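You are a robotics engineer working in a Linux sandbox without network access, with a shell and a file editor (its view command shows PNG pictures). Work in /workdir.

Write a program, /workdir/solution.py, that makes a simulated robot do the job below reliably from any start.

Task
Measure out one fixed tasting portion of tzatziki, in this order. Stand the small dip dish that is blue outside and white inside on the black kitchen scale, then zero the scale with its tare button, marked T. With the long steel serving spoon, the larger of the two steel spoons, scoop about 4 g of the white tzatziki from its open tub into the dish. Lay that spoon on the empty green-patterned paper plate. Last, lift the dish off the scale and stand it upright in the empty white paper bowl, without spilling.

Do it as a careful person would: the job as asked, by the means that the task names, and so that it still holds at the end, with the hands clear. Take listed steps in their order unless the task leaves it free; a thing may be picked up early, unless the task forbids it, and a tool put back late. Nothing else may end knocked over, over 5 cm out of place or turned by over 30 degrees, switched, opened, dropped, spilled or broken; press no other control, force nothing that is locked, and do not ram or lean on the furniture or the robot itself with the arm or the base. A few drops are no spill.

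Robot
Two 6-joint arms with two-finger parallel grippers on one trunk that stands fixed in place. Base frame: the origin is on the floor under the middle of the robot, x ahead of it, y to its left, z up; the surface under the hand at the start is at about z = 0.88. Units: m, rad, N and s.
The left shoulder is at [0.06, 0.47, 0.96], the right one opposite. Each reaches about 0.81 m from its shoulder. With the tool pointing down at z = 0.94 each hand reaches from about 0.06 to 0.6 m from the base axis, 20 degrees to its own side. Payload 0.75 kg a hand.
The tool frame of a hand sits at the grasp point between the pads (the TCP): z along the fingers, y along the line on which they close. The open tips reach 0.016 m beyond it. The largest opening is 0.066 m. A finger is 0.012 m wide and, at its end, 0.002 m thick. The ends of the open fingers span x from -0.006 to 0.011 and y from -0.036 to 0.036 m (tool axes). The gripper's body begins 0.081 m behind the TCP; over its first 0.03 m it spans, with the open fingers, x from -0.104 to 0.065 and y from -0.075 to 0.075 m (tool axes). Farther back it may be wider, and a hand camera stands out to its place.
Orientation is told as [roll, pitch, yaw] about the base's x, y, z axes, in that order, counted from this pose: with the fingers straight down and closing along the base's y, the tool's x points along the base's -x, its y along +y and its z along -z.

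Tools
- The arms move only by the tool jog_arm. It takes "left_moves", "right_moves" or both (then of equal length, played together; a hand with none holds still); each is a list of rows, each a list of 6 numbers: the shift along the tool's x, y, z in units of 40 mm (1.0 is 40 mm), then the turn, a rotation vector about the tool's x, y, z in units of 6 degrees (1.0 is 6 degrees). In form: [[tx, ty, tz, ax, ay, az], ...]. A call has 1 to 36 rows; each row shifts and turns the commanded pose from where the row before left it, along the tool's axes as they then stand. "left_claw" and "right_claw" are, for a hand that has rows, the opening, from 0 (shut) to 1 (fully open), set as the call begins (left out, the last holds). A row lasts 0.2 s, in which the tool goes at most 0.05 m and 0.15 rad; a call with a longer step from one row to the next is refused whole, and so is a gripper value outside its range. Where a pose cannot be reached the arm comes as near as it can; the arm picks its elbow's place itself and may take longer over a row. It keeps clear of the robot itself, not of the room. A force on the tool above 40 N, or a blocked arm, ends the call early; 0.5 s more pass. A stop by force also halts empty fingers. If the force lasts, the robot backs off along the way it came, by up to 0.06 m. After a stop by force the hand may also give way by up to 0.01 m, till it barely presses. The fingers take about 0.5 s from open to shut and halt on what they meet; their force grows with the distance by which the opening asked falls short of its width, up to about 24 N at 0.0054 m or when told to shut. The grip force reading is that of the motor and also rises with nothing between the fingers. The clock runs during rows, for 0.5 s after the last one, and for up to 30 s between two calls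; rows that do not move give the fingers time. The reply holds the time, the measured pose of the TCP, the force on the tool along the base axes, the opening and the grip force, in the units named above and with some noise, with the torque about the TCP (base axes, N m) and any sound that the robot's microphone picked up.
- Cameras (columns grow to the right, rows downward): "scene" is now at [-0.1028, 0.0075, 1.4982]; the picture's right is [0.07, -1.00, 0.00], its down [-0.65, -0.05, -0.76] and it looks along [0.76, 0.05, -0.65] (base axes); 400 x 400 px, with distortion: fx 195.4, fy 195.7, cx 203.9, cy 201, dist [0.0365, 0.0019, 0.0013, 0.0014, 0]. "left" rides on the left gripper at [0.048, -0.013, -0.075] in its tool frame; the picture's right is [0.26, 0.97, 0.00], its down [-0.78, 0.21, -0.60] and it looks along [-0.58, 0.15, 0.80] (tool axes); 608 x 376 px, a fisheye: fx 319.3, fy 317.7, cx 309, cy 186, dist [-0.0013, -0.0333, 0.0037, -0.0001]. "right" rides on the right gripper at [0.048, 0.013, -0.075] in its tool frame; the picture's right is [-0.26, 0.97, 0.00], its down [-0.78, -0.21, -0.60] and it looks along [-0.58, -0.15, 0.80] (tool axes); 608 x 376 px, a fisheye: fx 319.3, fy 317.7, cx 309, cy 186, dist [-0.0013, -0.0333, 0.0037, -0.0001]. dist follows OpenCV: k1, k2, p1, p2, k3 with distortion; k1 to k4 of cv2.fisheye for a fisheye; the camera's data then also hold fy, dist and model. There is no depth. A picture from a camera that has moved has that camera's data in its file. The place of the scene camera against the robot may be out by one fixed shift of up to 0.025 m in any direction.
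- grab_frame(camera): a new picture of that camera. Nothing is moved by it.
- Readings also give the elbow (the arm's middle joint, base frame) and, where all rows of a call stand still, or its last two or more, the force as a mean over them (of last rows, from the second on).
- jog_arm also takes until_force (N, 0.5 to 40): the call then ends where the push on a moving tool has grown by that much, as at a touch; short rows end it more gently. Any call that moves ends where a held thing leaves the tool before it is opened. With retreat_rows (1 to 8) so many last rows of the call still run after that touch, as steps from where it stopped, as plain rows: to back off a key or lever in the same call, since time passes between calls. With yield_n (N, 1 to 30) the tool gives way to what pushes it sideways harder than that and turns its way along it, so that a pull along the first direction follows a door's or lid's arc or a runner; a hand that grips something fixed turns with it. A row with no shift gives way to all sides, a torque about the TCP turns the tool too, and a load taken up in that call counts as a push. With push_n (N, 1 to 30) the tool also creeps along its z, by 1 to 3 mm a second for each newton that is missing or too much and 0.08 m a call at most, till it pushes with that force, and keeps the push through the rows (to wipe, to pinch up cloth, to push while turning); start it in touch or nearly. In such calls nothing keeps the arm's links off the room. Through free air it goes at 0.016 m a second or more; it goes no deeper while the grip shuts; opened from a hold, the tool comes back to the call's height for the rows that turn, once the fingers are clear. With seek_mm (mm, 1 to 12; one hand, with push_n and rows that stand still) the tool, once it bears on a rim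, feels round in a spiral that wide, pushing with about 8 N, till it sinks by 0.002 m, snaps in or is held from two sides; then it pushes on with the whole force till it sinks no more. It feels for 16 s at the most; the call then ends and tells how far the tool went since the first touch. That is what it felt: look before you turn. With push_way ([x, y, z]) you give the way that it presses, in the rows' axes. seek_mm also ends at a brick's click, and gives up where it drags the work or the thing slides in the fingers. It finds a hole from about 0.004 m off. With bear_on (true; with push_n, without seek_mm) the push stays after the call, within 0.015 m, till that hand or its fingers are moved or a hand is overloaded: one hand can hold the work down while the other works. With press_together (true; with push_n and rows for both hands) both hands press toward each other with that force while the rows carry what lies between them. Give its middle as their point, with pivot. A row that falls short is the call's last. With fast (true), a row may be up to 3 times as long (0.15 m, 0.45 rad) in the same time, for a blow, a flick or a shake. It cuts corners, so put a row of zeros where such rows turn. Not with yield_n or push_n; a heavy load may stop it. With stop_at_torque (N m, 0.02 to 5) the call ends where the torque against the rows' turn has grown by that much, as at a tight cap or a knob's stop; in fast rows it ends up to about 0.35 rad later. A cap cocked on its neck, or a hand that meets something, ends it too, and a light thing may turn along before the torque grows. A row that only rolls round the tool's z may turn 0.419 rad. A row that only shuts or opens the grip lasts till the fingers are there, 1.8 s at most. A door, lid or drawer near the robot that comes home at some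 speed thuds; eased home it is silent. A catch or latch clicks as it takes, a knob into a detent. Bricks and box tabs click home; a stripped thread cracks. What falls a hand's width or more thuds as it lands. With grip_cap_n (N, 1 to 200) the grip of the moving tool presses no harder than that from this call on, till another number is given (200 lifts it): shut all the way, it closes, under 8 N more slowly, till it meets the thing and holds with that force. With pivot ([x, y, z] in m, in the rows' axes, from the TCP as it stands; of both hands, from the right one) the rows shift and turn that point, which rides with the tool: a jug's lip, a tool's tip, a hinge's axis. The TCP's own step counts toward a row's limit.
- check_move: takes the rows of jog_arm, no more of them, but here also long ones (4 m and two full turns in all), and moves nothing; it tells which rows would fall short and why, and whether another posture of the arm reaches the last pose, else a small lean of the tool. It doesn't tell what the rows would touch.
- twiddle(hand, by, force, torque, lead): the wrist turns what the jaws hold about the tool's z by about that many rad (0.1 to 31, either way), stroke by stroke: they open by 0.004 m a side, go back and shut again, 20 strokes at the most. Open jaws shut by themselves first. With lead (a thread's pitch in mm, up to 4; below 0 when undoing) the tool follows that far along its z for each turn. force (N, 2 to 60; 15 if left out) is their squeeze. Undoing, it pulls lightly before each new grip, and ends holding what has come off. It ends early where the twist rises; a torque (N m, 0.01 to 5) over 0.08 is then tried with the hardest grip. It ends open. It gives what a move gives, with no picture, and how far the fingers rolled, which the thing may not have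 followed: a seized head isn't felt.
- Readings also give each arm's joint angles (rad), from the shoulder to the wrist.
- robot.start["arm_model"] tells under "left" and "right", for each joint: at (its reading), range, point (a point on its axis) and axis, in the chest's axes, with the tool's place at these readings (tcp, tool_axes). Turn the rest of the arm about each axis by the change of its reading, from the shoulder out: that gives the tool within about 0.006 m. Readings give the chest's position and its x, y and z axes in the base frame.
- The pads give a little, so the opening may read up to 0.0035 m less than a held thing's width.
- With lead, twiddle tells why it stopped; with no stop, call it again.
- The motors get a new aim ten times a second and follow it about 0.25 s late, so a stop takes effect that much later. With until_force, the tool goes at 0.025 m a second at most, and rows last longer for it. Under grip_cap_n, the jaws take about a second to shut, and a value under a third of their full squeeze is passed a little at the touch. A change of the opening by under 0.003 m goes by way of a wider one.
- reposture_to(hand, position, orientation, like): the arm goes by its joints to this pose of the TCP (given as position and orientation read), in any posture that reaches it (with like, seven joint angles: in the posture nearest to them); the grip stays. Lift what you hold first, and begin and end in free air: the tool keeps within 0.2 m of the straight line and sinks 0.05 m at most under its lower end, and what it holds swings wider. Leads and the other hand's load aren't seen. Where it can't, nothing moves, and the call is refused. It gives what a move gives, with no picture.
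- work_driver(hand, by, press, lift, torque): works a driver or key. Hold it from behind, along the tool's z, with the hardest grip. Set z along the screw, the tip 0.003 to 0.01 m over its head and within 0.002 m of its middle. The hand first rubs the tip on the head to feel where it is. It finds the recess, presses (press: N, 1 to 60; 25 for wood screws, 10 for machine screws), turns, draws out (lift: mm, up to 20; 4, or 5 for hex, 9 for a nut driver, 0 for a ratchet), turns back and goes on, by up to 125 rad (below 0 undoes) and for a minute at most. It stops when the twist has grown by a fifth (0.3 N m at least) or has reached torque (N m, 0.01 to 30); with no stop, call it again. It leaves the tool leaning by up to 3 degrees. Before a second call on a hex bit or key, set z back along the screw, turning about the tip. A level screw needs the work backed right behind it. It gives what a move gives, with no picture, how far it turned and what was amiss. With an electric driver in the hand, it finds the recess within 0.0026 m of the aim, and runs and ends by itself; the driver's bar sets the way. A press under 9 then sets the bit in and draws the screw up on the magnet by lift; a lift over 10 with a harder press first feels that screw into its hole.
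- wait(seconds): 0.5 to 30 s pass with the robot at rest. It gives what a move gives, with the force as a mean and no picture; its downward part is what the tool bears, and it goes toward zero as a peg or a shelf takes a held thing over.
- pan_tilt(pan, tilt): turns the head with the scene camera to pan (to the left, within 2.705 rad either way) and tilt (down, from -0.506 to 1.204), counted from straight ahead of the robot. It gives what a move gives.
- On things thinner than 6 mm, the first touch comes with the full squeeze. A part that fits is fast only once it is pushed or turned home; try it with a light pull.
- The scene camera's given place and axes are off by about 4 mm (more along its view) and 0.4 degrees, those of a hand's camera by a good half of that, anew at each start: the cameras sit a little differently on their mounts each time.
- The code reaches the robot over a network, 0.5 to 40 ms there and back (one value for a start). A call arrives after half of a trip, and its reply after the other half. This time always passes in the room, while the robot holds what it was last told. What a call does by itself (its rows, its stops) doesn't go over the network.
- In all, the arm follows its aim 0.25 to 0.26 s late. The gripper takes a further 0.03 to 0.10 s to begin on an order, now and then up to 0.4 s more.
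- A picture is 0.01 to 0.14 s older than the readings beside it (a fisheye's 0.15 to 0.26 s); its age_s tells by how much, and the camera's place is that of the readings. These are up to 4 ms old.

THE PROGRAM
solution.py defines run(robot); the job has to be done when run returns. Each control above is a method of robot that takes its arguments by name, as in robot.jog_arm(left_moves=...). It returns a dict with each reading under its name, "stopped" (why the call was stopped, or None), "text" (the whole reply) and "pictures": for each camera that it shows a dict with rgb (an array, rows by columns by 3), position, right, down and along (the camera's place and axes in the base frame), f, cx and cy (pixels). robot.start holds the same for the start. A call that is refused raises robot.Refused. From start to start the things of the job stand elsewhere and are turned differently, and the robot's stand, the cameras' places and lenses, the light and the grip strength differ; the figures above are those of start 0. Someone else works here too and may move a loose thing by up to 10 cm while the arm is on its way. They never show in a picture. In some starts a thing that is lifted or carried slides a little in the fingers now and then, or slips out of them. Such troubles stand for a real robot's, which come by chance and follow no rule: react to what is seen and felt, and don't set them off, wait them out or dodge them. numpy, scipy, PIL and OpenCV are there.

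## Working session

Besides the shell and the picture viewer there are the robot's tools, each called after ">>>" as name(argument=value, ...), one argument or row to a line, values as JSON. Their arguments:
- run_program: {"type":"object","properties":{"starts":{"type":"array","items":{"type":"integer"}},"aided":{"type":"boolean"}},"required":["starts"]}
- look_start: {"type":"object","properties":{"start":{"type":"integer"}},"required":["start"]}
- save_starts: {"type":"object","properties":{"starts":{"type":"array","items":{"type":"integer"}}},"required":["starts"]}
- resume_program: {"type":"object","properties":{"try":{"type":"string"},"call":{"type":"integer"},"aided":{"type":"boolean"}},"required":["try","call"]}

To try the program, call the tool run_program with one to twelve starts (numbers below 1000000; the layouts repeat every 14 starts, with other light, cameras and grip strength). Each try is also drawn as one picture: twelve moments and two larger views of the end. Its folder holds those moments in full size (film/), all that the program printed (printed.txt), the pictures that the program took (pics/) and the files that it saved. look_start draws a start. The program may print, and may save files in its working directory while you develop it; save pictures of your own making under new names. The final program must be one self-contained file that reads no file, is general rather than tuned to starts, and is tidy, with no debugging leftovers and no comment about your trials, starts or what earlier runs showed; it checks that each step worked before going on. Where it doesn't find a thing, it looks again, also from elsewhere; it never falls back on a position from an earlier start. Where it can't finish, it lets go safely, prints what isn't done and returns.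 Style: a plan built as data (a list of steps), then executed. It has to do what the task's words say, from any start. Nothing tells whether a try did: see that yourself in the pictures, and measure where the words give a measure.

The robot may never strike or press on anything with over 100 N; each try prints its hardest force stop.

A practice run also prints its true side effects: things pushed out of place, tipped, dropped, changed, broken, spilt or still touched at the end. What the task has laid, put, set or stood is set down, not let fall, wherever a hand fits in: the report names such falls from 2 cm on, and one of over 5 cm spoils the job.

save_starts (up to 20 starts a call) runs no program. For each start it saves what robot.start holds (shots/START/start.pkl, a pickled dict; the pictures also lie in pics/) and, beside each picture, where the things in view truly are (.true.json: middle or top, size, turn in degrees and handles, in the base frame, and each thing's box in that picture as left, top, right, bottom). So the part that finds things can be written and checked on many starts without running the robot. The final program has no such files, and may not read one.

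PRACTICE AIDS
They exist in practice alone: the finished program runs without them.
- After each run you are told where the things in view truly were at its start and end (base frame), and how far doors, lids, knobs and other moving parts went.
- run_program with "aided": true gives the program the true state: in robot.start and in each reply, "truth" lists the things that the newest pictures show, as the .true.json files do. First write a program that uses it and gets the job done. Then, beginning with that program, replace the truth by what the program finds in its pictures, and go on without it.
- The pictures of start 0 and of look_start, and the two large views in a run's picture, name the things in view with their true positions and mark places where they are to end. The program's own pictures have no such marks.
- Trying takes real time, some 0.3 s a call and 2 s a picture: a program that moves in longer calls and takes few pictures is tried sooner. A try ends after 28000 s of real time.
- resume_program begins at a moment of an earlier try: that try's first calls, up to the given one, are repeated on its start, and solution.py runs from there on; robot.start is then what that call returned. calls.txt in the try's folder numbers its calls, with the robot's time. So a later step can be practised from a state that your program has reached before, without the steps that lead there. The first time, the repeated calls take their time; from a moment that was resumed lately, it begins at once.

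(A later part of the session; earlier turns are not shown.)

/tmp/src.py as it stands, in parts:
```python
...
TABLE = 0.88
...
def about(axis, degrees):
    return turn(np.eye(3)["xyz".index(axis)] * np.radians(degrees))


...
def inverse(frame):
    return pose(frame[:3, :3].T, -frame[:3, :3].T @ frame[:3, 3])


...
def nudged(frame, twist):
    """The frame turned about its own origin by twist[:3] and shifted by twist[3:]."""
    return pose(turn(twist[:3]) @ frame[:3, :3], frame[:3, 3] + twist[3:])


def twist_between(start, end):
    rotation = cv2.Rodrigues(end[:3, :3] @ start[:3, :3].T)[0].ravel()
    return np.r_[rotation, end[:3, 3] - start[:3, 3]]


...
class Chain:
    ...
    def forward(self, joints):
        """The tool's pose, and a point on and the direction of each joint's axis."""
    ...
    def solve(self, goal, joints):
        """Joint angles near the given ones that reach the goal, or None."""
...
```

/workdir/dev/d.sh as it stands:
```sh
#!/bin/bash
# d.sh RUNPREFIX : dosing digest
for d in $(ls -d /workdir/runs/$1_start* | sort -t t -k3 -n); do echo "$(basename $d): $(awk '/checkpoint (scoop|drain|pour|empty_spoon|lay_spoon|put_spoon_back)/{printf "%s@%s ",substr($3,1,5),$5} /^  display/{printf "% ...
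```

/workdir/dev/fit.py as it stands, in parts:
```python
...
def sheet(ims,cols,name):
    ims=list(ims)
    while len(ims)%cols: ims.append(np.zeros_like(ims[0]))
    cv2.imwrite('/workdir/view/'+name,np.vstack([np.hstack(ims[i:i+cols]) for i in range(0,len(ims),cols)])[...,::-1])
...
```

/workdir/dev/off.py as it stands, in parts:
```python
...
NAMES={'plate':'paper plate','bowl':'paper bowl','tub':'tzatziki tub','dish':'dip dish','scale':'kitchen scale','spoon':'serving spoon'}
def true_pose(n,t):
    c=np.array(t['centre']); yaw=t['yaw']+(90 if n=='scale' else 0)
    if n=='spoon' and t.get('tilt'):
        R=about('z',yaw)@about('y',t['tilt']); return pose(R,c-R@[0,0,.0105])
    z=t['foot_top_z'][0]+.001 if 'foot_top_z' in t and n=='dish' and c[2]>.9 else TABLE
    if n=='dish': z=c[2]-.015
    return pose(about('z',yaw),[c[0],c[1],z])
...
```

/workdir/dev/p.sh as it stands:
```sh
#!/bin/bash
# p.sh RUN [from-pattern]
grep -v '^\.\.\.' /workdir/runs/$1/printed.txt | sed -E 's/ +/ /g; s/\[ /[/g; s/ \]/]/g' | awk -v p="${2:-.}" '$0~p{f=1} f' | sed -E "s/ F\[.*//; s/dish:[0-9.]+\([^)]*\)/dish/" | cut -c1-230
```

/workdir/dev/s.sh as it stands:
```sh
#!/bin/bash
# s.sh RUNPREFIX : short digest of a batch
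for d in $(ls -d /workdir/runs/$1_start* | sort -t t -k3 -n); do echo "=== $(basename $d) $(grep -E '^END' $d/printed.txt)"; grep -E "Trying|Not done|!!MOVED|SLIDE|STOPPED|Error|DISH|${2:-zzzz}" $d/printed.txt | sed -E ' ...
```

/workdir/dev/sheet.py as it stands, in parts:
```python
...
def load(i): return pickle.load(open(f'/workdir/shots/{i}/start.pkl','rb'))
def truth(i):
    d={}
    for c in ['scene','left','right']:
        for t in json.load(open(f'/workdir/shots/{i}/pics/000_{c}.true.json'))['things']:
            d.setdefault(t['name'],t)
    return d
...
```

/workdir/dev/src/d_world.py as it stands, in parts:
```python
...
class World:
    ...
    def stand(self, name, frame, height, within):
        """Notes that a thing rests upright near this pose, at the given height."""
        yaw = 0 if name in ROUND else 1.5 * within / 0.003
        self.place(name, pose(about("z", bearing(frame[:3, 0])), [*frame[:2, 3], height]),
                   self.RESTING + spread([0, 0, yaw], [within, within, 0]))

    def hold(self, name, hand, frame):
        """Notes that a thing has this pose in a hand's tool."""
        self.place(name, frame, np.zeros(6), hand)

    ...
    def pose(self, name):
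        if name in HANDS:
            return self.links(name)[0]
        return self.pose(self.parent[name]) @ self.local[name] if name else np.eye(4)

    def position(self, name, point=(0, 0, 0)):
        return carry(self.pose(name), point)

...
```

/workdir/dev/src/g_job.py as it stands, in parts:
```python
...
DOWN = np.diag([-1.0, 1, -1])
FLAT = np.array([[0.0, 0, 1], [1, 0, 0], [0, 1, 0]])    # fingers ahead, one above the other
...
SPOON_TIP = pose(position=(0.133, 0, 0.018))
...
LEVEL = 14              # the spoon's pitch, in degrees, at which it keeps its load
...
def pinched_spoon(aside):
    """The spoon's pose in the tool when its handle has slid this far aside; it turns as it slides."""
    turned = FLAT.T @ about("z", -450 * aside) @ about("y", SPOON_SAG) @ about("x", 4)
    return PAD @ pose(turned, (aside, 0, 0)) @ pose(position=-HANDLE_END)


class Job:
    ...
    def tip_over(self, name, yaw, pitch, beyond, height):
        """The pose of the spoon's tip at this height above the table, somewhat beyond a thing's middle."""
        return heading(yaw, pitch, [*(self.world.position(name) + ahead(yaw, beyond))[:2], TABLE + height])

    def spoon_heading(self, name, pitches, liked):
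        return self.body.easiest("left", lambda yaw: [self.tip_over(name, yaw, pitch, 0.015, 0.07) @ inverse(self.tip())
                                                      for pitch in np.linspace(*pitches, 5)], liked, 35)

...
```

>>> run_program(
  starts=[1,2,5,8,9,12,13,14,17,18],
  aided=true,
)

```text
start 1: the program ran to its end; ended at 392 s after 324 calls; force stops 0; side effects: none; picture: runs/055_start1/film.png
truly, at the start (base frame, m): dip dish middle [0.302, -0.028, 0.895], turned 179.0 degrees; kitchen scale pan top [0.498, -0.15, 0.898], turned -90.0 degrees; kitchen scale tare button middle [0.394, -0.205, 0.899], slid to -0.0 (shut 0.0, open 0.002); serving spoon middle [0.315, 0.133, 0.89], turned 0.0 degrees; tzatziki tub middle [0.496, 0.02, 0.914], turned 97.0 degrees; paper plate middle [0.371, 0.425, 0.891], turned -17.0 degrees; paper bowl middle [0.31, -0.29, 0.901], turned -90.0 degrees; kitchen scale middle [0.48, -0.15, 0.889], turned -90.0 degrees
truly, at the end (base frame, m): dip dish middle [0.308, -0.289, 0.897], turned -178.0 degrees; kitchen scale pan top [0.498, -0.15, 0.898], turned -90.0 degrees; kitchen scale tare button middle [0.394, -0.205, 0.899], slid to -0.0 (shut 0.0, open 0.002); serving spoon middle [0.345, 0.406, 0.903], turned 42.0 degrees; tzatziki tub middle [0.496, 0.02, 0.914], turned 97.0 degrees; paper plate middle [0.378, 0.432, 0.891], turned -17.0 degrees; paper bowl middle [0.301, -0.29, 0.901], turned -90.0 degrees; kitchen scale middle [0.48, -0.15, 0.889], turned -90.0 degrees
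truly, parts that move: kitchen scale tare button slides from 0 (shut) to 2 (open) mm: -0 at the start, -0 to 2 on the way, -0 at the end
......................................................................................................................................................................................................................................................................................................................................................................................................................................................................................................................................................................................................................................................................................................................................................................................................................................................................................................................................................................................................................................................................................................................................................................................................................................................................................................................................................................................................................................................................................................................................................................................................................................................................................................................................................................................................................................................................................................................................................................................................................................................................................................................................................................................................................................................................................................................................................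.............................................................................................................................................................................................................................................

start 2: the program ran to its end; ended at 218 s after 184 calls; force stops 0; side effects: none; picture: runs/055_start2/film.png
truly, at the start (base frame, m): dip dish middle [0.287, -0.058, 0.895], turned 33.0 degrees; kitchen scale pan top [0.498, -0.2, 0.898], turned -90.0 degrees; kitchen scale tare button middle [0.394, -0.255, 0.899], slid to -0.0 (shut 0.0, open 0.002); serving spoon middle [0.315, 0.083, 0.89], turned 0.0 degrees; tzatziki tub middle [0.536, 0.029, 0.914], turned 83.0 degrees; paper plate middle [0.383, 0.314, 0.891], turned -82.0 degrees; paper bowl middle [0.31, -0.34, 0.901], turned -90.0 degrees; kitchen scale middle [0.48, -0.2, 0.889], turned -90.0 degrees
truly, at the end (base frame, m): dip dish middle [0.307, -0.34, 0.897], turned 29.0 degrees; kitchen scale pan top [0.498, -0.2, 0.898], turned -90.0 degrees; kitchen scale tare button middle [0.394, -0.255, 0.899], slid to -0.0 (shut 0.0, open 0.002); serving spoon middle [0.354, 0.296, 0.903], turned 30.0 degrees; tzatziki tub middle [0.536, 0.03, 0.914], turned 84.0 degrees; paper plate middle [0.39, 0.318, 0.891], turned -82.0 degrees; paper bowl middle [0.303, -0.34, 0.901], turned -90.0 degrees; kitchen scale middle [0.48, -0.2, 0.889], turned -90.0 degrees
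truly, parts that move: kitchen scale tare button slides from 0 (shut) to 2 (open) mm: -0 at the start, -0 to 2 on the way, -0 at the end
......................................................................................................................................................................................................................................................................................................................................................................................................................................................................................................................................................................................................................................................................................................................................................................................................................................................................................................................................................................................................................................................................................................................................................................................................................................................................................................................................................................................................................................................................................................................................................................................................................................................................................................................................................................................................................................................................................................................................................................................................................................................................................................................................................................................................................................................................................................................................................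.............................................................................................................................................................................................................................................

start 5: the program ran to its end; ended at 230 s after 185 calls; force stops 0; side effects: none; picture: runs/055_start5/film.png
truly, at the start (base frame, m): dip dish middle [0.288, -0.125, 0.895], turned 168.0 degrees; kitchen scale pan top [0.498, -0.15, 0.898], turned -90.0 degrees; kitchen scale tare button middle [0.394, -0.205, 0.899], slid to -0.0 (shut 0.0, open 0.002); serving spoon middle [0.315, 0.133, 0.89], turned 0.0 degrees; tzatziki tub middle [0.552, 0.069, 0.914], turned -179.0 degrees; paper plate middle [0.366, 0.341, 0.891], turned -87.0 degrees; paper bowl middle [0.31, -0.29, 0.901], turned -90.0 degrees; kitchen scale middle [0.48, -0.15, 0.889], turned -90.0 degrees
truly, at the end (base frame, m): dip dish middle [0.315, -0.289, 0.897], turned 162.0 degrees; kitchen scale pan top [0.498, -0.15, 0.898], turned -90.0 degrees; kitchen scale tare button middle [0.394, -0.205, 0.899], slid to -0.0 (shut 0.0, open 0.002); serving spoon middle [0.338, 0.34, 0.903], turned 25.0 degrees; tzatziki tub middle [0.552, 0.069, 0.914], turned -179.0 degrees; paper plate middle [0.375, 0.346, 0.891], turned -86.0 degrees; paper bowl middle [0.311, -0.292, 0.901], turned -88.0 degrees; kitchen scale middle [0.48, -0.15, 0.889], turned -90.0 degrees
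truly, parts that move: kitchen scale tare button slides from 0 (shut) to 2 (open) mm: -0 at the start, -0 to 2 on the way, -0 at the end
......................................................................................................................................................................................................................................................................................................................................................................................................................................................................................................................................................................................................................................................................................................................................................................................................................................................................................................................................................................................................................................................................................................................................................................................................................................................................................................................................................................................................................................................................................................................................................................................................................................................................................................................................................................................................................................................................................................................................................................................................................................................................................................................................................................................................................................................................................................................................................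.............................................................................................................................................................................................................................................

start 8: the program ran to its end; ended at 259 s after 214 calls; force stops 0; side effects: spilled 4 ml or g; something was spilt; picture: runs/055_start8/film.png
truly, at the start (base frame, m): dip dish middle [0.264, -0.086, 0.895], turned 157.0 degrees; kitchen scale pan top [0.498, -0.2, 0.898], turned -90.0 degrees; kitchen scale tare button middle [0.394, -0.255, 0.899], slid to -0.0 (shut 0.0, open 0.002); serving spoon middle [0.315, 0.083, 0.89], turned 0.0 degrees; tzatziki tub middle [0.48, 0.0, 0.914], turned -90.0 degrees; paper plate middle [0.352, 0.34, 0.891], turned 63.0 degrees; paper bowl middle [0.31, -0.34, 0.901], turned -90.0 degrees; kitchen scale middle [0.48, -0.2, 0.889], turned -90.0 degrees
truly, at the end (base frame, m): dip dish middle [0.31, -0.333, 0.897], turned 157.0 degrees; kitchen scale pan top [0.498, -0.2, 0.898], turned -90.0 degrees; serving spoon middle [0.328, 0.324, 0.903], turned 31.0 degrees; tzatziki tub middle [0.48, 0.0, 0.914], turned -90.0 degrees; paper plate middle [0.363, 0.347, 0.891], turned 64.0 degrees; paper bowl middle [0.312, -0.337, 0.901], turned -89.0 degrees; kitchen scale middle [0.48, -0.2, 0.889], turned -90.0 degrees
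truly, parts that move: kitchen scale tare button slides from 0 (shut) to 2 (open) mm: -0 at the start, -0 to 2 on the way, -0 at the end
......................................................................................................................................................................................................................................................................................................................................................................................................................................................................................................................................................................................................................................................................................................................................................................................................................................................................................................................................................................................................................................................................................................................................................................................................................................................................................................................................................................................................................................................................................................................................................................................................................................................................................................................................................................................................................................................................................................................................................................................................................................................................................................................................................................................................................................................................................................................................................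.............................................................................................................................................................................................................................................

start 9: the program ran to its end; ended at 206 s after 173 calls; force stops 0; side effects: none; picture: runs/055_start9/film.png
truly, at the start (base frame, m): dip dish middle [0.324, -0.083, 0.895], turned 135.0 degrees; kitchen scale pan top [0.548, -0.15, 0.898], turned -90.0 degrees; kitchen scale tare button middle [0.444, -0.205, 0.899], slid to -0.0 (shut 0.0, open 0.002); serving spoon middle [0.365, 0.133, 0.89], turned 0.0 degrees; tzatziki tub middle [0.592, 0.086, 0.914], turned -34.0 degrees; paper plate middle [0.389, 0.366, 0.891], turned -97.0 degrees; paper bowl middle [0.36, -0.29, 0.901], turned -90.0 degrees; kitchen scale middle [0.53, -0.15, 0.889], turned -90.0 degrees
truly, at the end (base frame, m): dip dish middle [0.359, -0.284, 0.897], turned 133.0 degrees; kitchen scale pan top [0.548, -0.15, 0.898], turned -90.0 degrees; serving spoon middle [0.36, 0.35, 0.903], turned 32.0 degrees; tzatziki tub middle [0.592, 0.086, 0.914], turned -34.0 degrees; paper plate middle [0.395, 0.37, 0.891], turned -97.0 degrees; paper bowl middle [0.355, -0.285, 0.901], turned -87.0 degrees; kitchen scale middle [0.53, -0.15, 0.889], turned -90.0 degrees
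truly, parts that move: kitchen scale tare button slides from 0 (shut) to 2 (open) mm: -0 at the start, -0 to 2 on the way, -0 at the end
......................................................................................................................................................................................................................................................................................................................................................................................................................................................................................................................................................................................................................................................................................................................................................................................................................................................................................................................................................................................................................................................................................................................................................................................................................................................................................................................................................................................................................................................................................................................................................................................................................................................................................................................................................................................................................................................................................................................................................................................................................................................................................................................................................................................................................................................................................................................................................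.............................................................................................................................................................................................................................................

start 12: the program ran to its end; ended at 327 s after 274 calls; force stops 0; side effects: something was spilt; picture: runs/055_start12/film.png
truly, at the start (base frame, m): dip dish middle [0.276, -0.058, 0.895], turned -100.0 degrees; kitchen scale pan top [0.498, -0.1, 0.898], turned -90.0 degrees; kitchen scale tare button middle [0.394, -0.155, 0.899], slid to -0.0 (shut 0.0, open 0.002); serving spoon middle [0.315, 0.183, 0.89], turned 0.0 degrees; tzatziki tub middle [0.525, 0.141, 0.914], turned -98.0 degrees; paper plate middle [0.381, 0.395, 0.891], turned -5.0 degrees; paper bowl middle [0.31, -0.24, 0.901], turned -90.0 degrees; kitchen scale middle [0.48, -0.1, 0.889], turned -90.0 degrees; tzatziki tub lid middle [0.7, 0.15, 0.885], turned -90.0 degrees
truly, at the end (base frame, m): dip dish middle [0.312, -0.23, 0.897], turned -91.0 degrees; kitchen scale pan top [0.498, -0.1, 0.898], turned -90.0 degrees; kitchen scale tare button middle [0.394, -0.155, 0.899], slid to -0.0 (shut 0.0, open 0.002); serving spoon middle [0.353, 0.378, 0.903], turned 36.0 degrees; tzatziki tub middle [0.525, 0.141, 0.914], turned -98.0 degrees; paper plate middle [0.389, 0.401, 0.891], turned -4.0 degrees; paper bowl middle [0.312, -0.236, 0.901], turned -89.0 degrees; kitchen scale middle [0.48, -0.1, 0.889], turned -90.0 degrees
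truly, parts that move: kitchen scale tare button slides from 0 (shut) to 2 (open) mm: -0 at the start, -0 to 2 on the way, -0 at the end
......................................................................................................................................................................................................................................................................................................................................................................................................................................................................................................................................................................................................................................................................................................................................................................................................................................................................................................................................................................................................................................................................................................................................................................................................................................................................................................................................................................................................................................................................................................................................................................................................................................................................................................................................................................................................................................................................................................................................................................................................................................................................................................................................................................................................................................................................................................................................................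.............................................................................................................................................................................................................................................

start 13: the program ran to its end; ended at 224 s after 185 calls; force stops 0; side effects: none; picture: runs/055_start13/film.png
truly, at the start (base frame, m): dip dish middle [0.311, -0.085, 0.895], turned -84.0 degrees; kitchen scale pan top [0.498, -0.15, 0.898], turned -90.0 degrees; kitchen scale tare button middle [0.394, -0.205, 0.899], slid to -0.0 (shut 0.0, open 0.002); serving spoon middle [0.315, 0.133, 0.89], turned 0.0 degrees; tzatziki tub middle [0.522, 0.028, 0.914], turned 81.0 degrees; paper plate middle [0.415, 0.321, 0.891], turned -90.0 degrees; paper bowl middle [0.31, -0.29, 0.901], turned -90.0 degrees; kitchen scale middle [0.48, -0.15, 0.889], turned -90.0 degrees
truly, at the end (base frame, m): dip dish middle [0.314, -0.288, 0.897], turned -83.0 degrees; kitchen scale pan top [0.498, -0.15, 0.898], turned -90.0 degrees; kitchen scale tare button middle [0.394, -0.205, 0.899], slid to -0.0 (shut 0.0, open 0.002); serving spoon middle [0.385, 0.305, 0.903], turned 30.0 degrees; tzatziki tub middle [0.522, 0.028, 0.914], turned 81.0 degrees; paper plate middle [0.422, 0.324, 0.891], turned -91.0 degrees; paper bowl middle [0.301, -0.287, 0.901], turned -86.0 degrees; kitchen scale middle [0.48, -0.15, 0.889], turned -90.0 degrees
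truly, parts that move: kitchen scale tare button slides from 0 (shut) to 2 (open) mm: -0 at the start, -0 to 2 on the way, -0 at the end
......................................................................................................................................................................................................................................................................................................................................................................................................................................................................................................................................................................................................................................................................................................................................................................................................................................................................................................................................................................................................................................................................................................................................................................................................................................................................................................................................................................................................................................................................................................................................................................................................................................................................................................................................................................................................................................................................................................................................................................................................................................................................................................................................................................................................................................................................................................................................................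.............................................................................................................................................................................................................................................

start 14: the program ran to its end; ended at 209 s after 172 calls; force stops 0; side effects: none; picture: runs/055_start14/film.png
truly, at the start (base frame, m): dip dish middle [0.316, -0.06, 0.895], turned 111.0 degrees; kitchen scale pan top [0.548, -0.15, 0.898], turned -90.0 degrees; kitchen scale tare button middle [0.444, -0.205, 0.899], slid to -0.0 (shut 0.0, open 0.002); serving spoon middle [0.365, 0.133, 0.89], turned 0.0 degrees; tzatziki tub middle [0.544, 0.027, 0.914], turned -4.0 degrees; paper plate middle [0.368, 0.309, 0.891], turned 1.0 degrees; paper bowl middle [0.36, -0.29, 0.901], turned -90.0 degrees; kitchen scale middle [0.53, -0.15, 0.889], turned -90.0 degrees
truly, at the end (base frame, m): dip dish middle [0.358, -0.288, 0.897], turned 112.0 degrees; kitchen scale pan top [0.548, -0.15, 0.898], turned -90.0 degrees; serving spoon middle [0.339, 0.293, 0.903], turned 30.0 degrees; tzatziki tub middle [0.544, 0.027, 0.914], turned -3.0 degrees; paper plate middle [0.376, 0.313, 0.891], turned -1.0 degrees; paper bowl middle [0.353, -0.289, 0.901], turned -89.0 degrees; kitchen scale middle [0.53, -0.15, 0.889], turned -90.0 degrees
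truly, parts that move: kitchen scale tare button slides from 0 (shut) to 2 (open) mm: -0 at the start, -0 to 2 on the way, -0 at the end
......................................................................................................................................................................................................................................................................................................................................................................................................................................................................................................................................................................................................................................................................................................................................................................................................................................................................................................................................................................................................................................................................................................................................................................................................................................................................................................................................................................................................................................................................................................................................................................................................................................................................................................................................................................................................................................................................................................................................................................................................................................................................................................................................................................................................................................................................................................................................................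.............................................................................................................................................................................................................................................

start 17: the program ran to its end; ended at 225 s after 178 calls; force stops 0; side effects: none; picture: runs/055_start17/film.png
truly, at the start (base frame, m): dip dish middle [0.268, 0.035, 0.895], turned -114.0 degrees; kitchen scale pan top [0.498, -0.1, 0.898], turned -90.0 degrees; kitchen scale tare button middle [0.394, -0.155, 0.899], slid to -0.0 (shut 0.0, open 0.002); serving spoon middle [0.315, 0.183, 0.89], turned 0.0 degrees; tzatziki tub middle [0.51, 0.067, 0.914], turned -167.0 degrees; paper plate middle [0.396, 0.373, 0.891], turned -178.0 degrees; paper bowl middle [0.31, -0.24, 0.901], turned -90.0 degrees; kitchen scale middle [0.48, -0.1, 0.889], turned -90.0 degrees; tzatziki tub lid middle [0.7, 0.15, 0.885], turned -90.0 degrees
truly, at the end (base frame, m): dip dish middle [0.315, -0.237, 0.897], turned -122.0 degrees; kitchen scale pan top [0.498, -0.1, 0.898], turned -90.0 degrees; kitchen scale tare button middle [0.394, -0.155, 0.899], slid to -0.0 (shut 0.0, open 0.002); serving spoon middle [0.361, 0.356, 0.903], turned 32.0 degrees; tzatziki tub middle [0.51, 0.067, 0.914], turned -167.0 degrees; paper plate middle [0.399, 0.374, 0.891], turned 179.0 degrees; paper bowl middle [0.313, -0.24, 0.901], turned -88.0 degrees; kitchen scale middle [0.48, -0.1, 0.889], turned -90.0 degrees
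truly, parts that move: kitchen scale tare button slides from 0 (shut) to 2 (open) mm: -0 at the start, -0 to 2 on the way, -0 at the end
......................................................................................................................................................................................................................................................................................................................................................................................................................................................................................................................................................................................................................................................................................................................................................................................................................................................................................................................................................................................................................................................................................................................................................................................................................................................................................................................................................................................................................................................................................................................................................................................................................................................................................................................................................................................................................................................................................................................................................................................................................................................................................................................................................................................................................................................................................................................................................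.............................................................................................................................................................................................................................................

start 18: the program ran to its end; ended at 220 s after 179 calls; force stops 0; side effects: none; picture: runs/055_start18/film.png
truly, at the start (base frame, m): dip dish middle [0.265, -0.018, 0.895], turned -133.0 degrees; kitchen scale pan top [0.498, -0.15, 0.898], turned -90.0 degrees; kitchen scale tare button middle [0.394, -0.205, 0.899], slid to -0.0 (shut 0.0, open 0.002); serving spoon middle [0.315, 0.133, 0.89], turned 0.0 degrees; tzatziki tub middle [0.535, 0.073, 0.914], turned 0.0 degrees; paper plate middle [0.36, 0.418, 0.891], turned -116.0 degrees; paper bowl middle [0.31, -0.29, 0.901], turned -90.0 degrees; kitchen scale middle [0.48, -0.15, 0.889], turned -90.0 degrees; tzatziki tub lid middle [0.7, 0.1, 0.885], turned -90.0 degrees
truly, at the end (base frame, m): dip dish middle [0.303, -0.285, 0.897], turned -128.0 degrees; kitchen scale pan top [0.498, -0.15, 0.898], turned -90.0 degrees; kitchen scale tare button middle [0.394, -0.205, 0.899], slid to -0.0 (shut 0.0, open 0.002); serving spoon middle [0.333, 0.395, 0.903], turned 41.0 degrees; tzatziki tub middle [0.535, 0.073, 0.914], turned 0.0 degrees; paper plate middle [0.367, 0.423, 0.891], turned -117.0 degrees; paper bowl middle [0.304, -0.286, 0.901], turned -87.0 degrees; kitchen scale middle [0.48, -0.15, 0.889], turned -90.0 degrees
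truly, parts that move: kitchen scale tare button slides from 0 (shut) to 2 (open) mm: -0 at the start, -0 to 2 on the way, -0 at the end
......................................................................................................................................................................................................................................................................................................................................................................................................................................................................................................................................................................................................................................................................................................................................................................................................................................................................................................................................................................................................................................................................................................................................................................................................................................................................................................................................................................................................................................................................................................................................................................................................................................................................................................................................................................................................................................................................................................................................................................................................................................................................................................................................................................................................................................................................................................................................................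.............................................................................................................................................................................................................................................
```

```bash
cd /workdir/dev; ./d.sh 055; ./s.sh 055 | cut -c1-150
```

```text
055_start1: 0 <Trying to scoop 4 g of tzatziki into the dish: the spoon isn't where it was.> (h-3.5) 0 scoop@108 drain@123 pour@125 0 (h0.5) 0 (h7.0) put_s@161 (h-3.0) 0 pour@199 0 (h-5.5) 0 0 0 0 2 (h-3.0) 4 (h-7.0) put_s@234 (h-3.0) 5 empty@270 lay_s@278 1789s
055_start2: 0 (h-2.0) 0 scoop@69 drain@84 pour@86 0 0 0 0 0 (h0.0) 0 0 3 4 empty@130 (h3.0) lay_s@138 1159s
055_start5: 0 (h-3.0) 0 scoop@62 drain@77 pour@79 0 3 3 drain@102 pour@104 (h5.0) 3 3 4 6 empty@129 lay_s@137 <Trying to lay the spoon on the plate: the left arm didn't finish its move (stopped in row 10 (left hand): the held thing left the > lay_s@153 1351s
055_start8: 0 (h-1.5) 0 scoop@65 (h1.0) drain@80 pour@82 (h7.0) put_s@83 (h-3.5) 0 0 0 (h-1.0) 0 0 0 0 0 2 3 4 empty@158 lay_s@166 (h7.0) 1135s
055_start9: 0 (h-1.5) 0 scoop@66 drain@80 pour@82 0 0 2 2 2 4 4 empty@116 lay_s@124 (h9.5) 831s
055_start12: 0 (h-1.5) 0 scoop@73 drain@87 pour@89 0 0 0 2 2 3 (h7.5) put_s@124 (h-3.5) 3 drain@159 pour@161 (h-1.0) (h3.0) 3 4 (h8.5) put_s@183 (h-2.5) 4 empty@218 lay_s@226 (h7.0) 1263s
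055_start13: 0 (h-1.5) 0 scoop@69 drain@83 pour@85 0 0 0 0 0 0 0 2 4 5 empty@128 lay_s@137 1044s
055_start14: 0 (h-3.5) 0 scoop@66 (h0.5) drain@80 pour@82 5 5 empty@115 lay_s@124 (h3.0) 799s
055_start17: 0 (h-2.5) 0 scoop@77 drain@91 pour@93 0 2 2 3 4 empty@122 lay_s@130 1213s
055_start18: 0 (h-5.0) 0 scoop@74 (h-3.0) drain@88 pour@90 0 0 2 2 3 4 empty@124 lay_s@132 (h4.0) 821s
=== 055_start1 END real 1789
 !!MOVED serving spoon [315. 133. 890.] [61. -3. 1.] 0.0
 !!MOVED serving spoon [376. 130. 891.] [33. -1. 0.] 0.0
Trying to scoop 4 g of tzatziki into the dish: the spoon isn't where it was.
 !!MOVED serving spoon [409. 129. 891.] [-99. -5. -1.] -1.0
 SLIDE spoon left camera
 SLIDE spoon left camera
 !!MOVED paper plate [371. 425. 891.] [7. 7. 0.] -17.0
 SLIDE dish right camera
 !!MOVED paper bowl [310. -290. 901.] [-9. 0. 0.] -90.0
=== 055_start2 END real 1159
 !!MOVED paper plate [383. 314. 891.] [7. 4. 0.] -82.0
 !!MOVED paper bowl [310. -340. 901.] [-7. 0. 0.] -90.0
=== 055_start5 END real 1351
 SLIDE spoon left camera
 STOPPED 146 stopped in row 10 (left hand): the held thing left the tool; the commanded pose is now the measured one
Trying to lay the spoon on the plate: the left arm didn't finish its move (stopped in row 10 (left hand): the held thing left the tool; the commanded 
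 !!MOVED paper plate [366. 341. 891.] [9. 5. 0.] -86.0
=== 055_start8 END real 1135
 !!MOVED paper plate [352. 340. 891.] [11. 7. 0.] 64.0
=== 055_start9 END real 831
 SLIDE spoon left camera
 !!MOVED paper plate [389. 366. 891.] [6. 4. 0.] -97.0
 SLIDE dish right camera
 !!MOVED paper bowl [360. -290. 901.] [-5. 5. 0.] -87.0
=== 055_start12 END real 1263
 !!MOVED dip dish [276. -58. 895.] [5. 61. 0.] -99.0
 !!MOVED dip dish [281. 3. 895.] [3. 31. 0.] -99.0
 !!MOVED paper plate [381. 395. 891.] [8. 6. 0.] -4.0
 !!MOVED paper bowl [310. -240. 901.] [2. 4. 0.] -89.0
=== 055_start13 END real 1044
 SLIDE spoon left camera
 !!MOVED paper plate [415. 321. 891.] [7. 3. 0.] -91.0
 !!MOVED paper bowl [310. -290. 901.] [-9. 3. 0.] -86.0
=== 055_start14 END real 799
 SLIDE spoon left camera
 !!MOVED paper plate [368. 309. 891.] [8. 4. 0.] -1.0
 !!MOVED paper bowl [360. -290. 901.] [-7. 1. 0.] -89.0
=== 055_start17 END real 1213
 SLIDE spoon left camera
 SLIDE spoon left camera
=== 055_start18 END real 821
 SLIDE spoon left camera
 SLIDE spoon left camera
 !!MOVED paper plate [360. 418. 891.] [7. 5. 0.] -117.0
 !!MOVED paper bowl [310. -290. 901.] [-6. 4. 0.] -87.0
```

View /workdir/runs/055_start8/film.png

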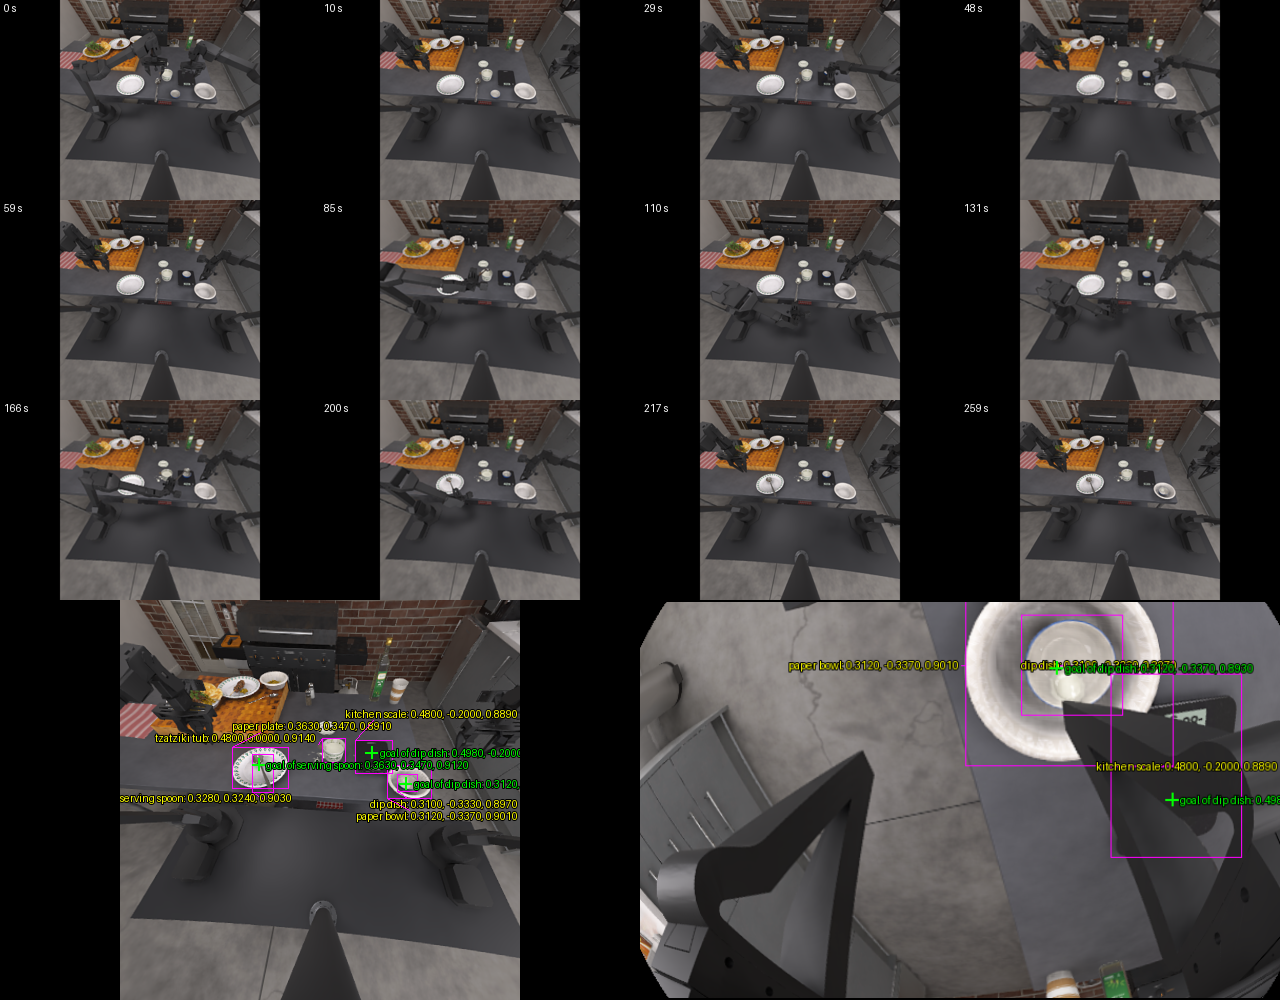

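```bash
cd /workdir/dev; ./p.sh 055_start8 "checkpoint pour" | grep -E "^ L|checkpoint" | cut -c1-100 | head -24; cat > w8.py <<'E'
import sys,pickle,cv2,numpy as np
from fit import sheet
ims=[]
for run,idx in eval(sys.argv[1]):
    L=pickle.load(open(f'/workdir/runs/{run}/log.pkl','rb'))
    for i in idx:
        if i<0: i=[k for k,r in enumerate(L) if r['view']=='scene'][i]
        r=L[i]; im=r['data']['rgb']
        if r['view']=='scene': im=cv2.resize(im[110:204,110:262],None,fx=4,fy=4,interpolation=cv2.INTER_CUBIC)
        im=im.copy(); cv2.putText(im,f"{run} {i} t{r['time']:.0f}",(5,20),0,.6,(255,255,0),2); ims.append(im)
sheet(ims,3 if len(ims)>4 else 2,'a.png')
E
```

```text
## checkpoint pour call 82 t 97.4 real 421
 L34 c83 t97 left 
## checkpoint put_spoon_back call 83 t 97.4 real 425
## checkpoint set_spoon_down call 84 t 99.9 real 466
## checkpoint take_spoon call 89 t 110.2 real 539
 L35 c90 t110 scene plate:1.00 bowl:1.00 tub:1.00 dish scale:0.76 spoon:0.90(tip[-0.5 -1.2 6.7] yaw0
 L36 c91 t110 scene plate:1.00 bowl:1.00 tub:1.00 dish scale:0.77 spoon:0.90(tip[-0.1 -1.2 6.4] yaw0
 L37 c94 t118 left plate:1.00 tub:0.98 scale:0.77 spoon:0.96(tip[4.3 -0.9 3.5] yaw0.2 pitch0.9/3)
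 L38 c96 t123 left bowl:0.62 tub:0.90 dish scale:0.56 spoon:0.92(tip[2.1 -1.3 6.1] yaw0.0 pitch0.1/3
 L39 c98 t124 left bowl:0.67 tub:0.85 dish scale:0.70 spoon:0.83(tip[1.9 -1.1 6.4] yaw0.1 pitch0.1/3
 L40 c101 t128 left [bowl 0.8] tub:0.81 [dish 0.9]([0.8 0.6 -0.4] tilt0/0) [scale 1.0] spoon:0.72(ti
 L41 c105 t133 left 
 L42 c106 t133 left 
 L43 c107 t133 left tub:0.76 spoon:0.85(tip[-0.6 -1.5 -2.3] yaw-0.5 pitch12.1/12)
 L44 c108 t133 right tub:0.94 dish scale:0.83
 L45 c109 t133 left 
 L46 c112 t139 left 
 L47 c113 t139 left dish scale:0.76 spoon:0.78(tip[-3.1 2.8 3.3] yaw-0.2 pitch14.0/15)
 L48 c114 t139 right tub:0.90 dish scale:0.79 spoon:0.87(tip[-2.9 1.9 2.9] yaw0.0 pitch13.8/15)
 L49 c117 t143 right scale:0.71
 L50 c118 t143 left 
 L51 c120 t146 right scale:0.74
 L52 c121 t146 left 
 L53 c123 t148 right scale:0.72
```

```bash
cd /workdir/dev; ./p.sh 055_start12 "checkpoint pour" | grep -E "^ L|checkpoint" | awk '/checkpoint/{printf "\n%s@%s: ",$3,$5; next}{printf "%s%s ",$1,substr($4,1,1)}'; python3 w8.py "[('055_start8',[35,37,40,43,-1]),('055_start12',[-1])]"
```

```text
pour@89: L37l L38l L39l L40r L41r L42l L43r L44l L45r L46l L47r L48l L49r L50l L51r L52l L53l L54l L55r L56l 
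put_spoon_back@124: 
set_spoon_down@125: 
take_spoon@130: L57s L58s L59l L60l L61l L62l L63l L64l L65l L66r L67l L68l L69l L70r L71r 
drain@159: 
pour@161: L72l L73l L74l L75r L76r L77l L78r L79l L80l L81l L82r L83l 
put_spoon_back@183: 
set_spoon_down@184: 
take_spoon@190: L84s L85s L86l L87l L88l L89l L90l L91l L92l L93r L94l L95l L96l L97r L98r 
empty_spoon@218: L99l L100l L101l L102r 
lay_spoon@226: L103s 
take_spoon@227: L104l L105l L106r 
set_spoon_down@233: L107s 
move_dish@243: L108s L109s L110r L111r L112r L113r L114s 
set_dish_down@263: L115r 
```

View /workdir/view/a.png

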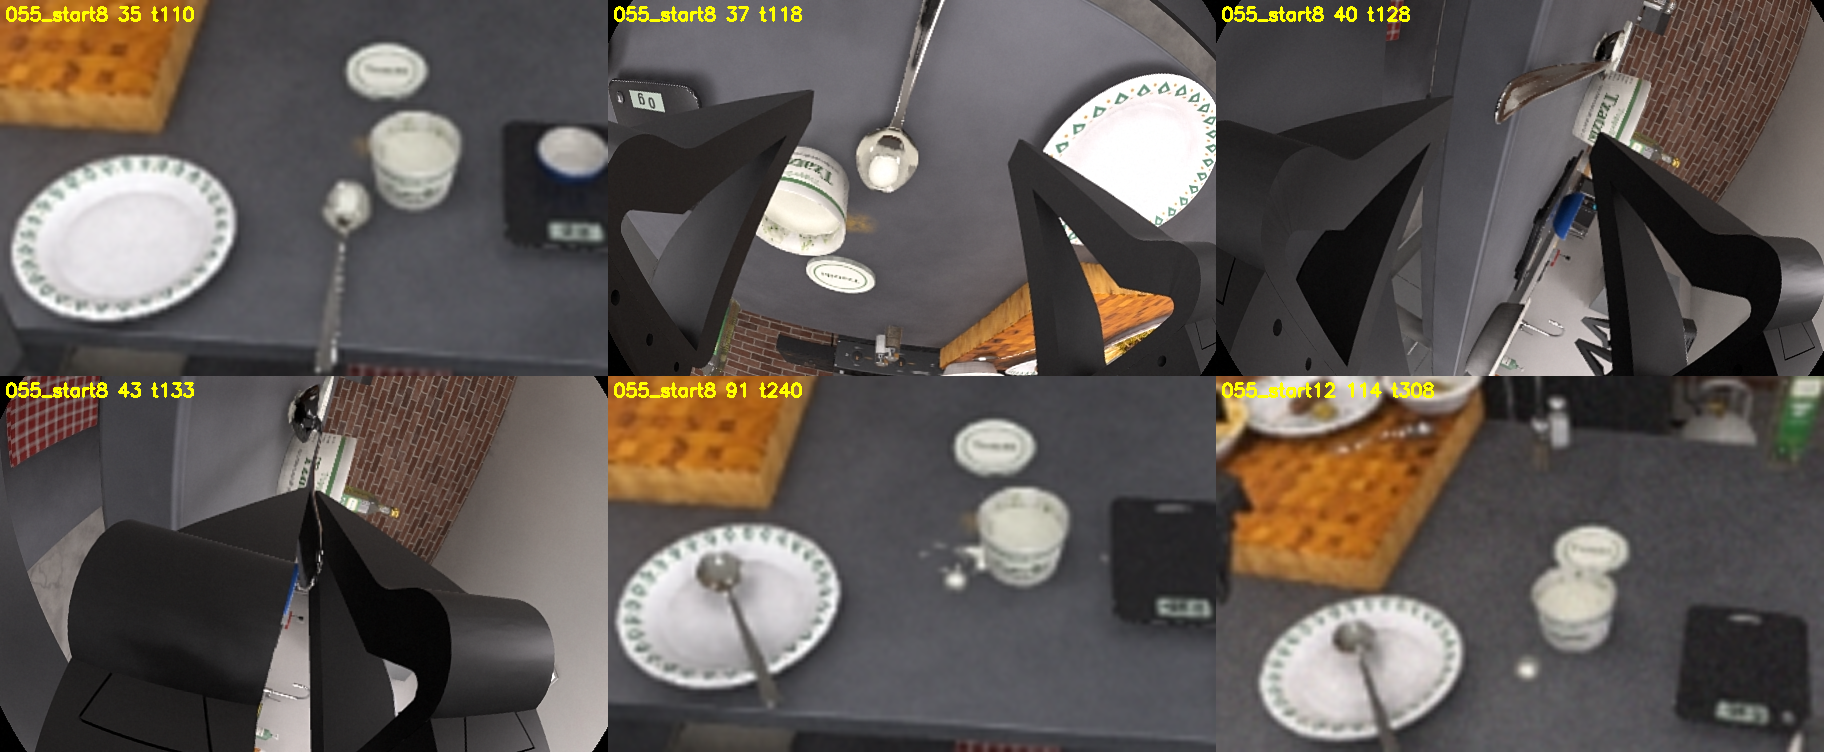

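```bash
cd /workdir/dev; cat sheet.py | head -30; cat > w9.py <<'E'
from off import *
class R: pass
for n in range(14):
    st=load(n); r=R(); r.start=st; job=Job(r); w=job.world; b=job.body
    T={t['name']:t for t in truth(n)} if isinstance(truth(n),list) else truth(n)
    for k in('tub','scale'): w.stand(k,true_pose(k,T[NAMES[k]]),TABLE,.001)
    w.hold('spoon','left',pinched_spoon(0))
    w.joints['left']=w.chains['left'].solve(pose(about('y',22)@FLAT,(.2,.13,.95)),w.chains['left'].solve(pose(about('y',-30)@DOWN,(.3,.2,1.1)),w.joints['left']))
    w.joints['right']=w.chains['right'].solve(pose(about('z',45)@about('y',-30)@DOWN,(.36,-.25,1.05)),w.joints['right'])
    yaw=job.spoon_heading('tub',(LEVEL,35),-20); out=[]
    S=job.tip_over('tub',yaw,LEVEL,.025,.11)@inverse(SPOON_TIP)
    for flip in(0,180):
        for skew in(0,-20):
            P=S@pose(about('y',-8.5)@about('z',90+skew)@about('x',flip)@FLAT,(.01,0,.0175))
            q=w.joints['right']; ch=w.chains['right']; here=w.pose('right'); tw=twist_between(here,P)
            for i in range(1,11):
                q=ch.solve(nudged(here,tw*i/10),q)
                if q is None: break
            out.append('none' if q is None else '%.2f %s'%(np.linalg.norm(np.subtract(*ch.forward(q)[1][[4,1]])),np.degrees(q[3:]).astype(int)))
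    print(n,w.position('tub')[:2],yaw,*out,sep=' | ')
print(np.degrees(ch.limits))
E
python3 w9.py
```

```text
import pickle, numpy as np, cv2, json, sys
def load(i): return pickle.load(open(f'/workdir/shots/{i}/start.pkl','rb'))
def truth(i):
    d={}
    for c in ['scene','left','right']:
        for t in json.load(open(f'/workdir/shots/{i}/pics/000_{c}.true.json'))['things']:
            d.setdefault(t['name'],t)
    return d
if __name__=='__main__':
    for i in range(20):
        t=truth(i); s=load(i)
        print(i, s['left_position'], s['right_position'], s['head pan, tilt'], s['pictures']['scene']['position'], s['pictures']['scene']['f'])
        for n in sorted(t):
            x=t[n]; print('    ',n,x.get('centre',x.get('top')),x.get('size'),x.get('yaw'),x.get('foot_top_z'),x.get('handles',''))
0 | [0.54 0.03] | -20.0 | 0.48 [139  38 -51] | none | 0.48 [-40 -38 -51] | 0.47 [-170   30   87]
1 | [0.5  0.02] | -20.0 | 0.44 [148  40 -59] | none | none | 0.43 [-163   35   82]
2 | [0.54 0.03] | -20.0 | 0.47 [141  38 -52] | none | 0.47 [-38 -38 -52] | 0.46 [-169   30   86]
3 | [0.51 0.07] | -20.0 | 0.48 [147  34 -57] | none | none | 0.48 [-158   29   76]
4 | [0.54 0.07] | -20.0 | 0.50 [142  32 -51] | none | none | 0.50 [-160   26   78]
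5 | [0.55 0.07] | -20.0 | 0.51 [138  33 -47] | none | none | 0.50 [-164   25   81]
6 | [ 0.56 -0.  ] | -20.0 | 0.47 [135  41 -48] | none | 0.47 [-43 -41 -48] | none
7 | [0.53 0.02] | -20.0 | 0.46 [143  39 -54] | none | 0.46 [-36 -39 -54] | 0.45 [-168   32   85]
8 | [0.48 0.  ] | -20.0 | 0.41 [150  43 -61] | none | none | 0.41 [-164   38   82]
9 | [0.59 0.09] | -15.0 | 0.55 [118  34 -28] | 0.53 [170  19 -76] | 0.55 [-61 -34 -28] | none
10 | [0.63 0.  ] | -20.0 | 0.52 [122  39 -34] | 0.50 [167  25 -73] | none | none
11 | [ 0.56 -0.08] | -20.0 | 0.42 [131  50 -48] | 0.40 [170  38 -77] | none | none
12 | [0.53 0.14] | -10.0 | 0.55 [121  33 -30] | none | 0.55 [-58 -33 -30] | none
13 | [0.52 0.03] | -20.0 | 0.46 [144  39 -55] | none | none | 0.45 [-166   32   84]
[[-175. -104.    2. -175. -105. -175.]
 [ 175.   70.  178.  175.  126.  175.]]
```

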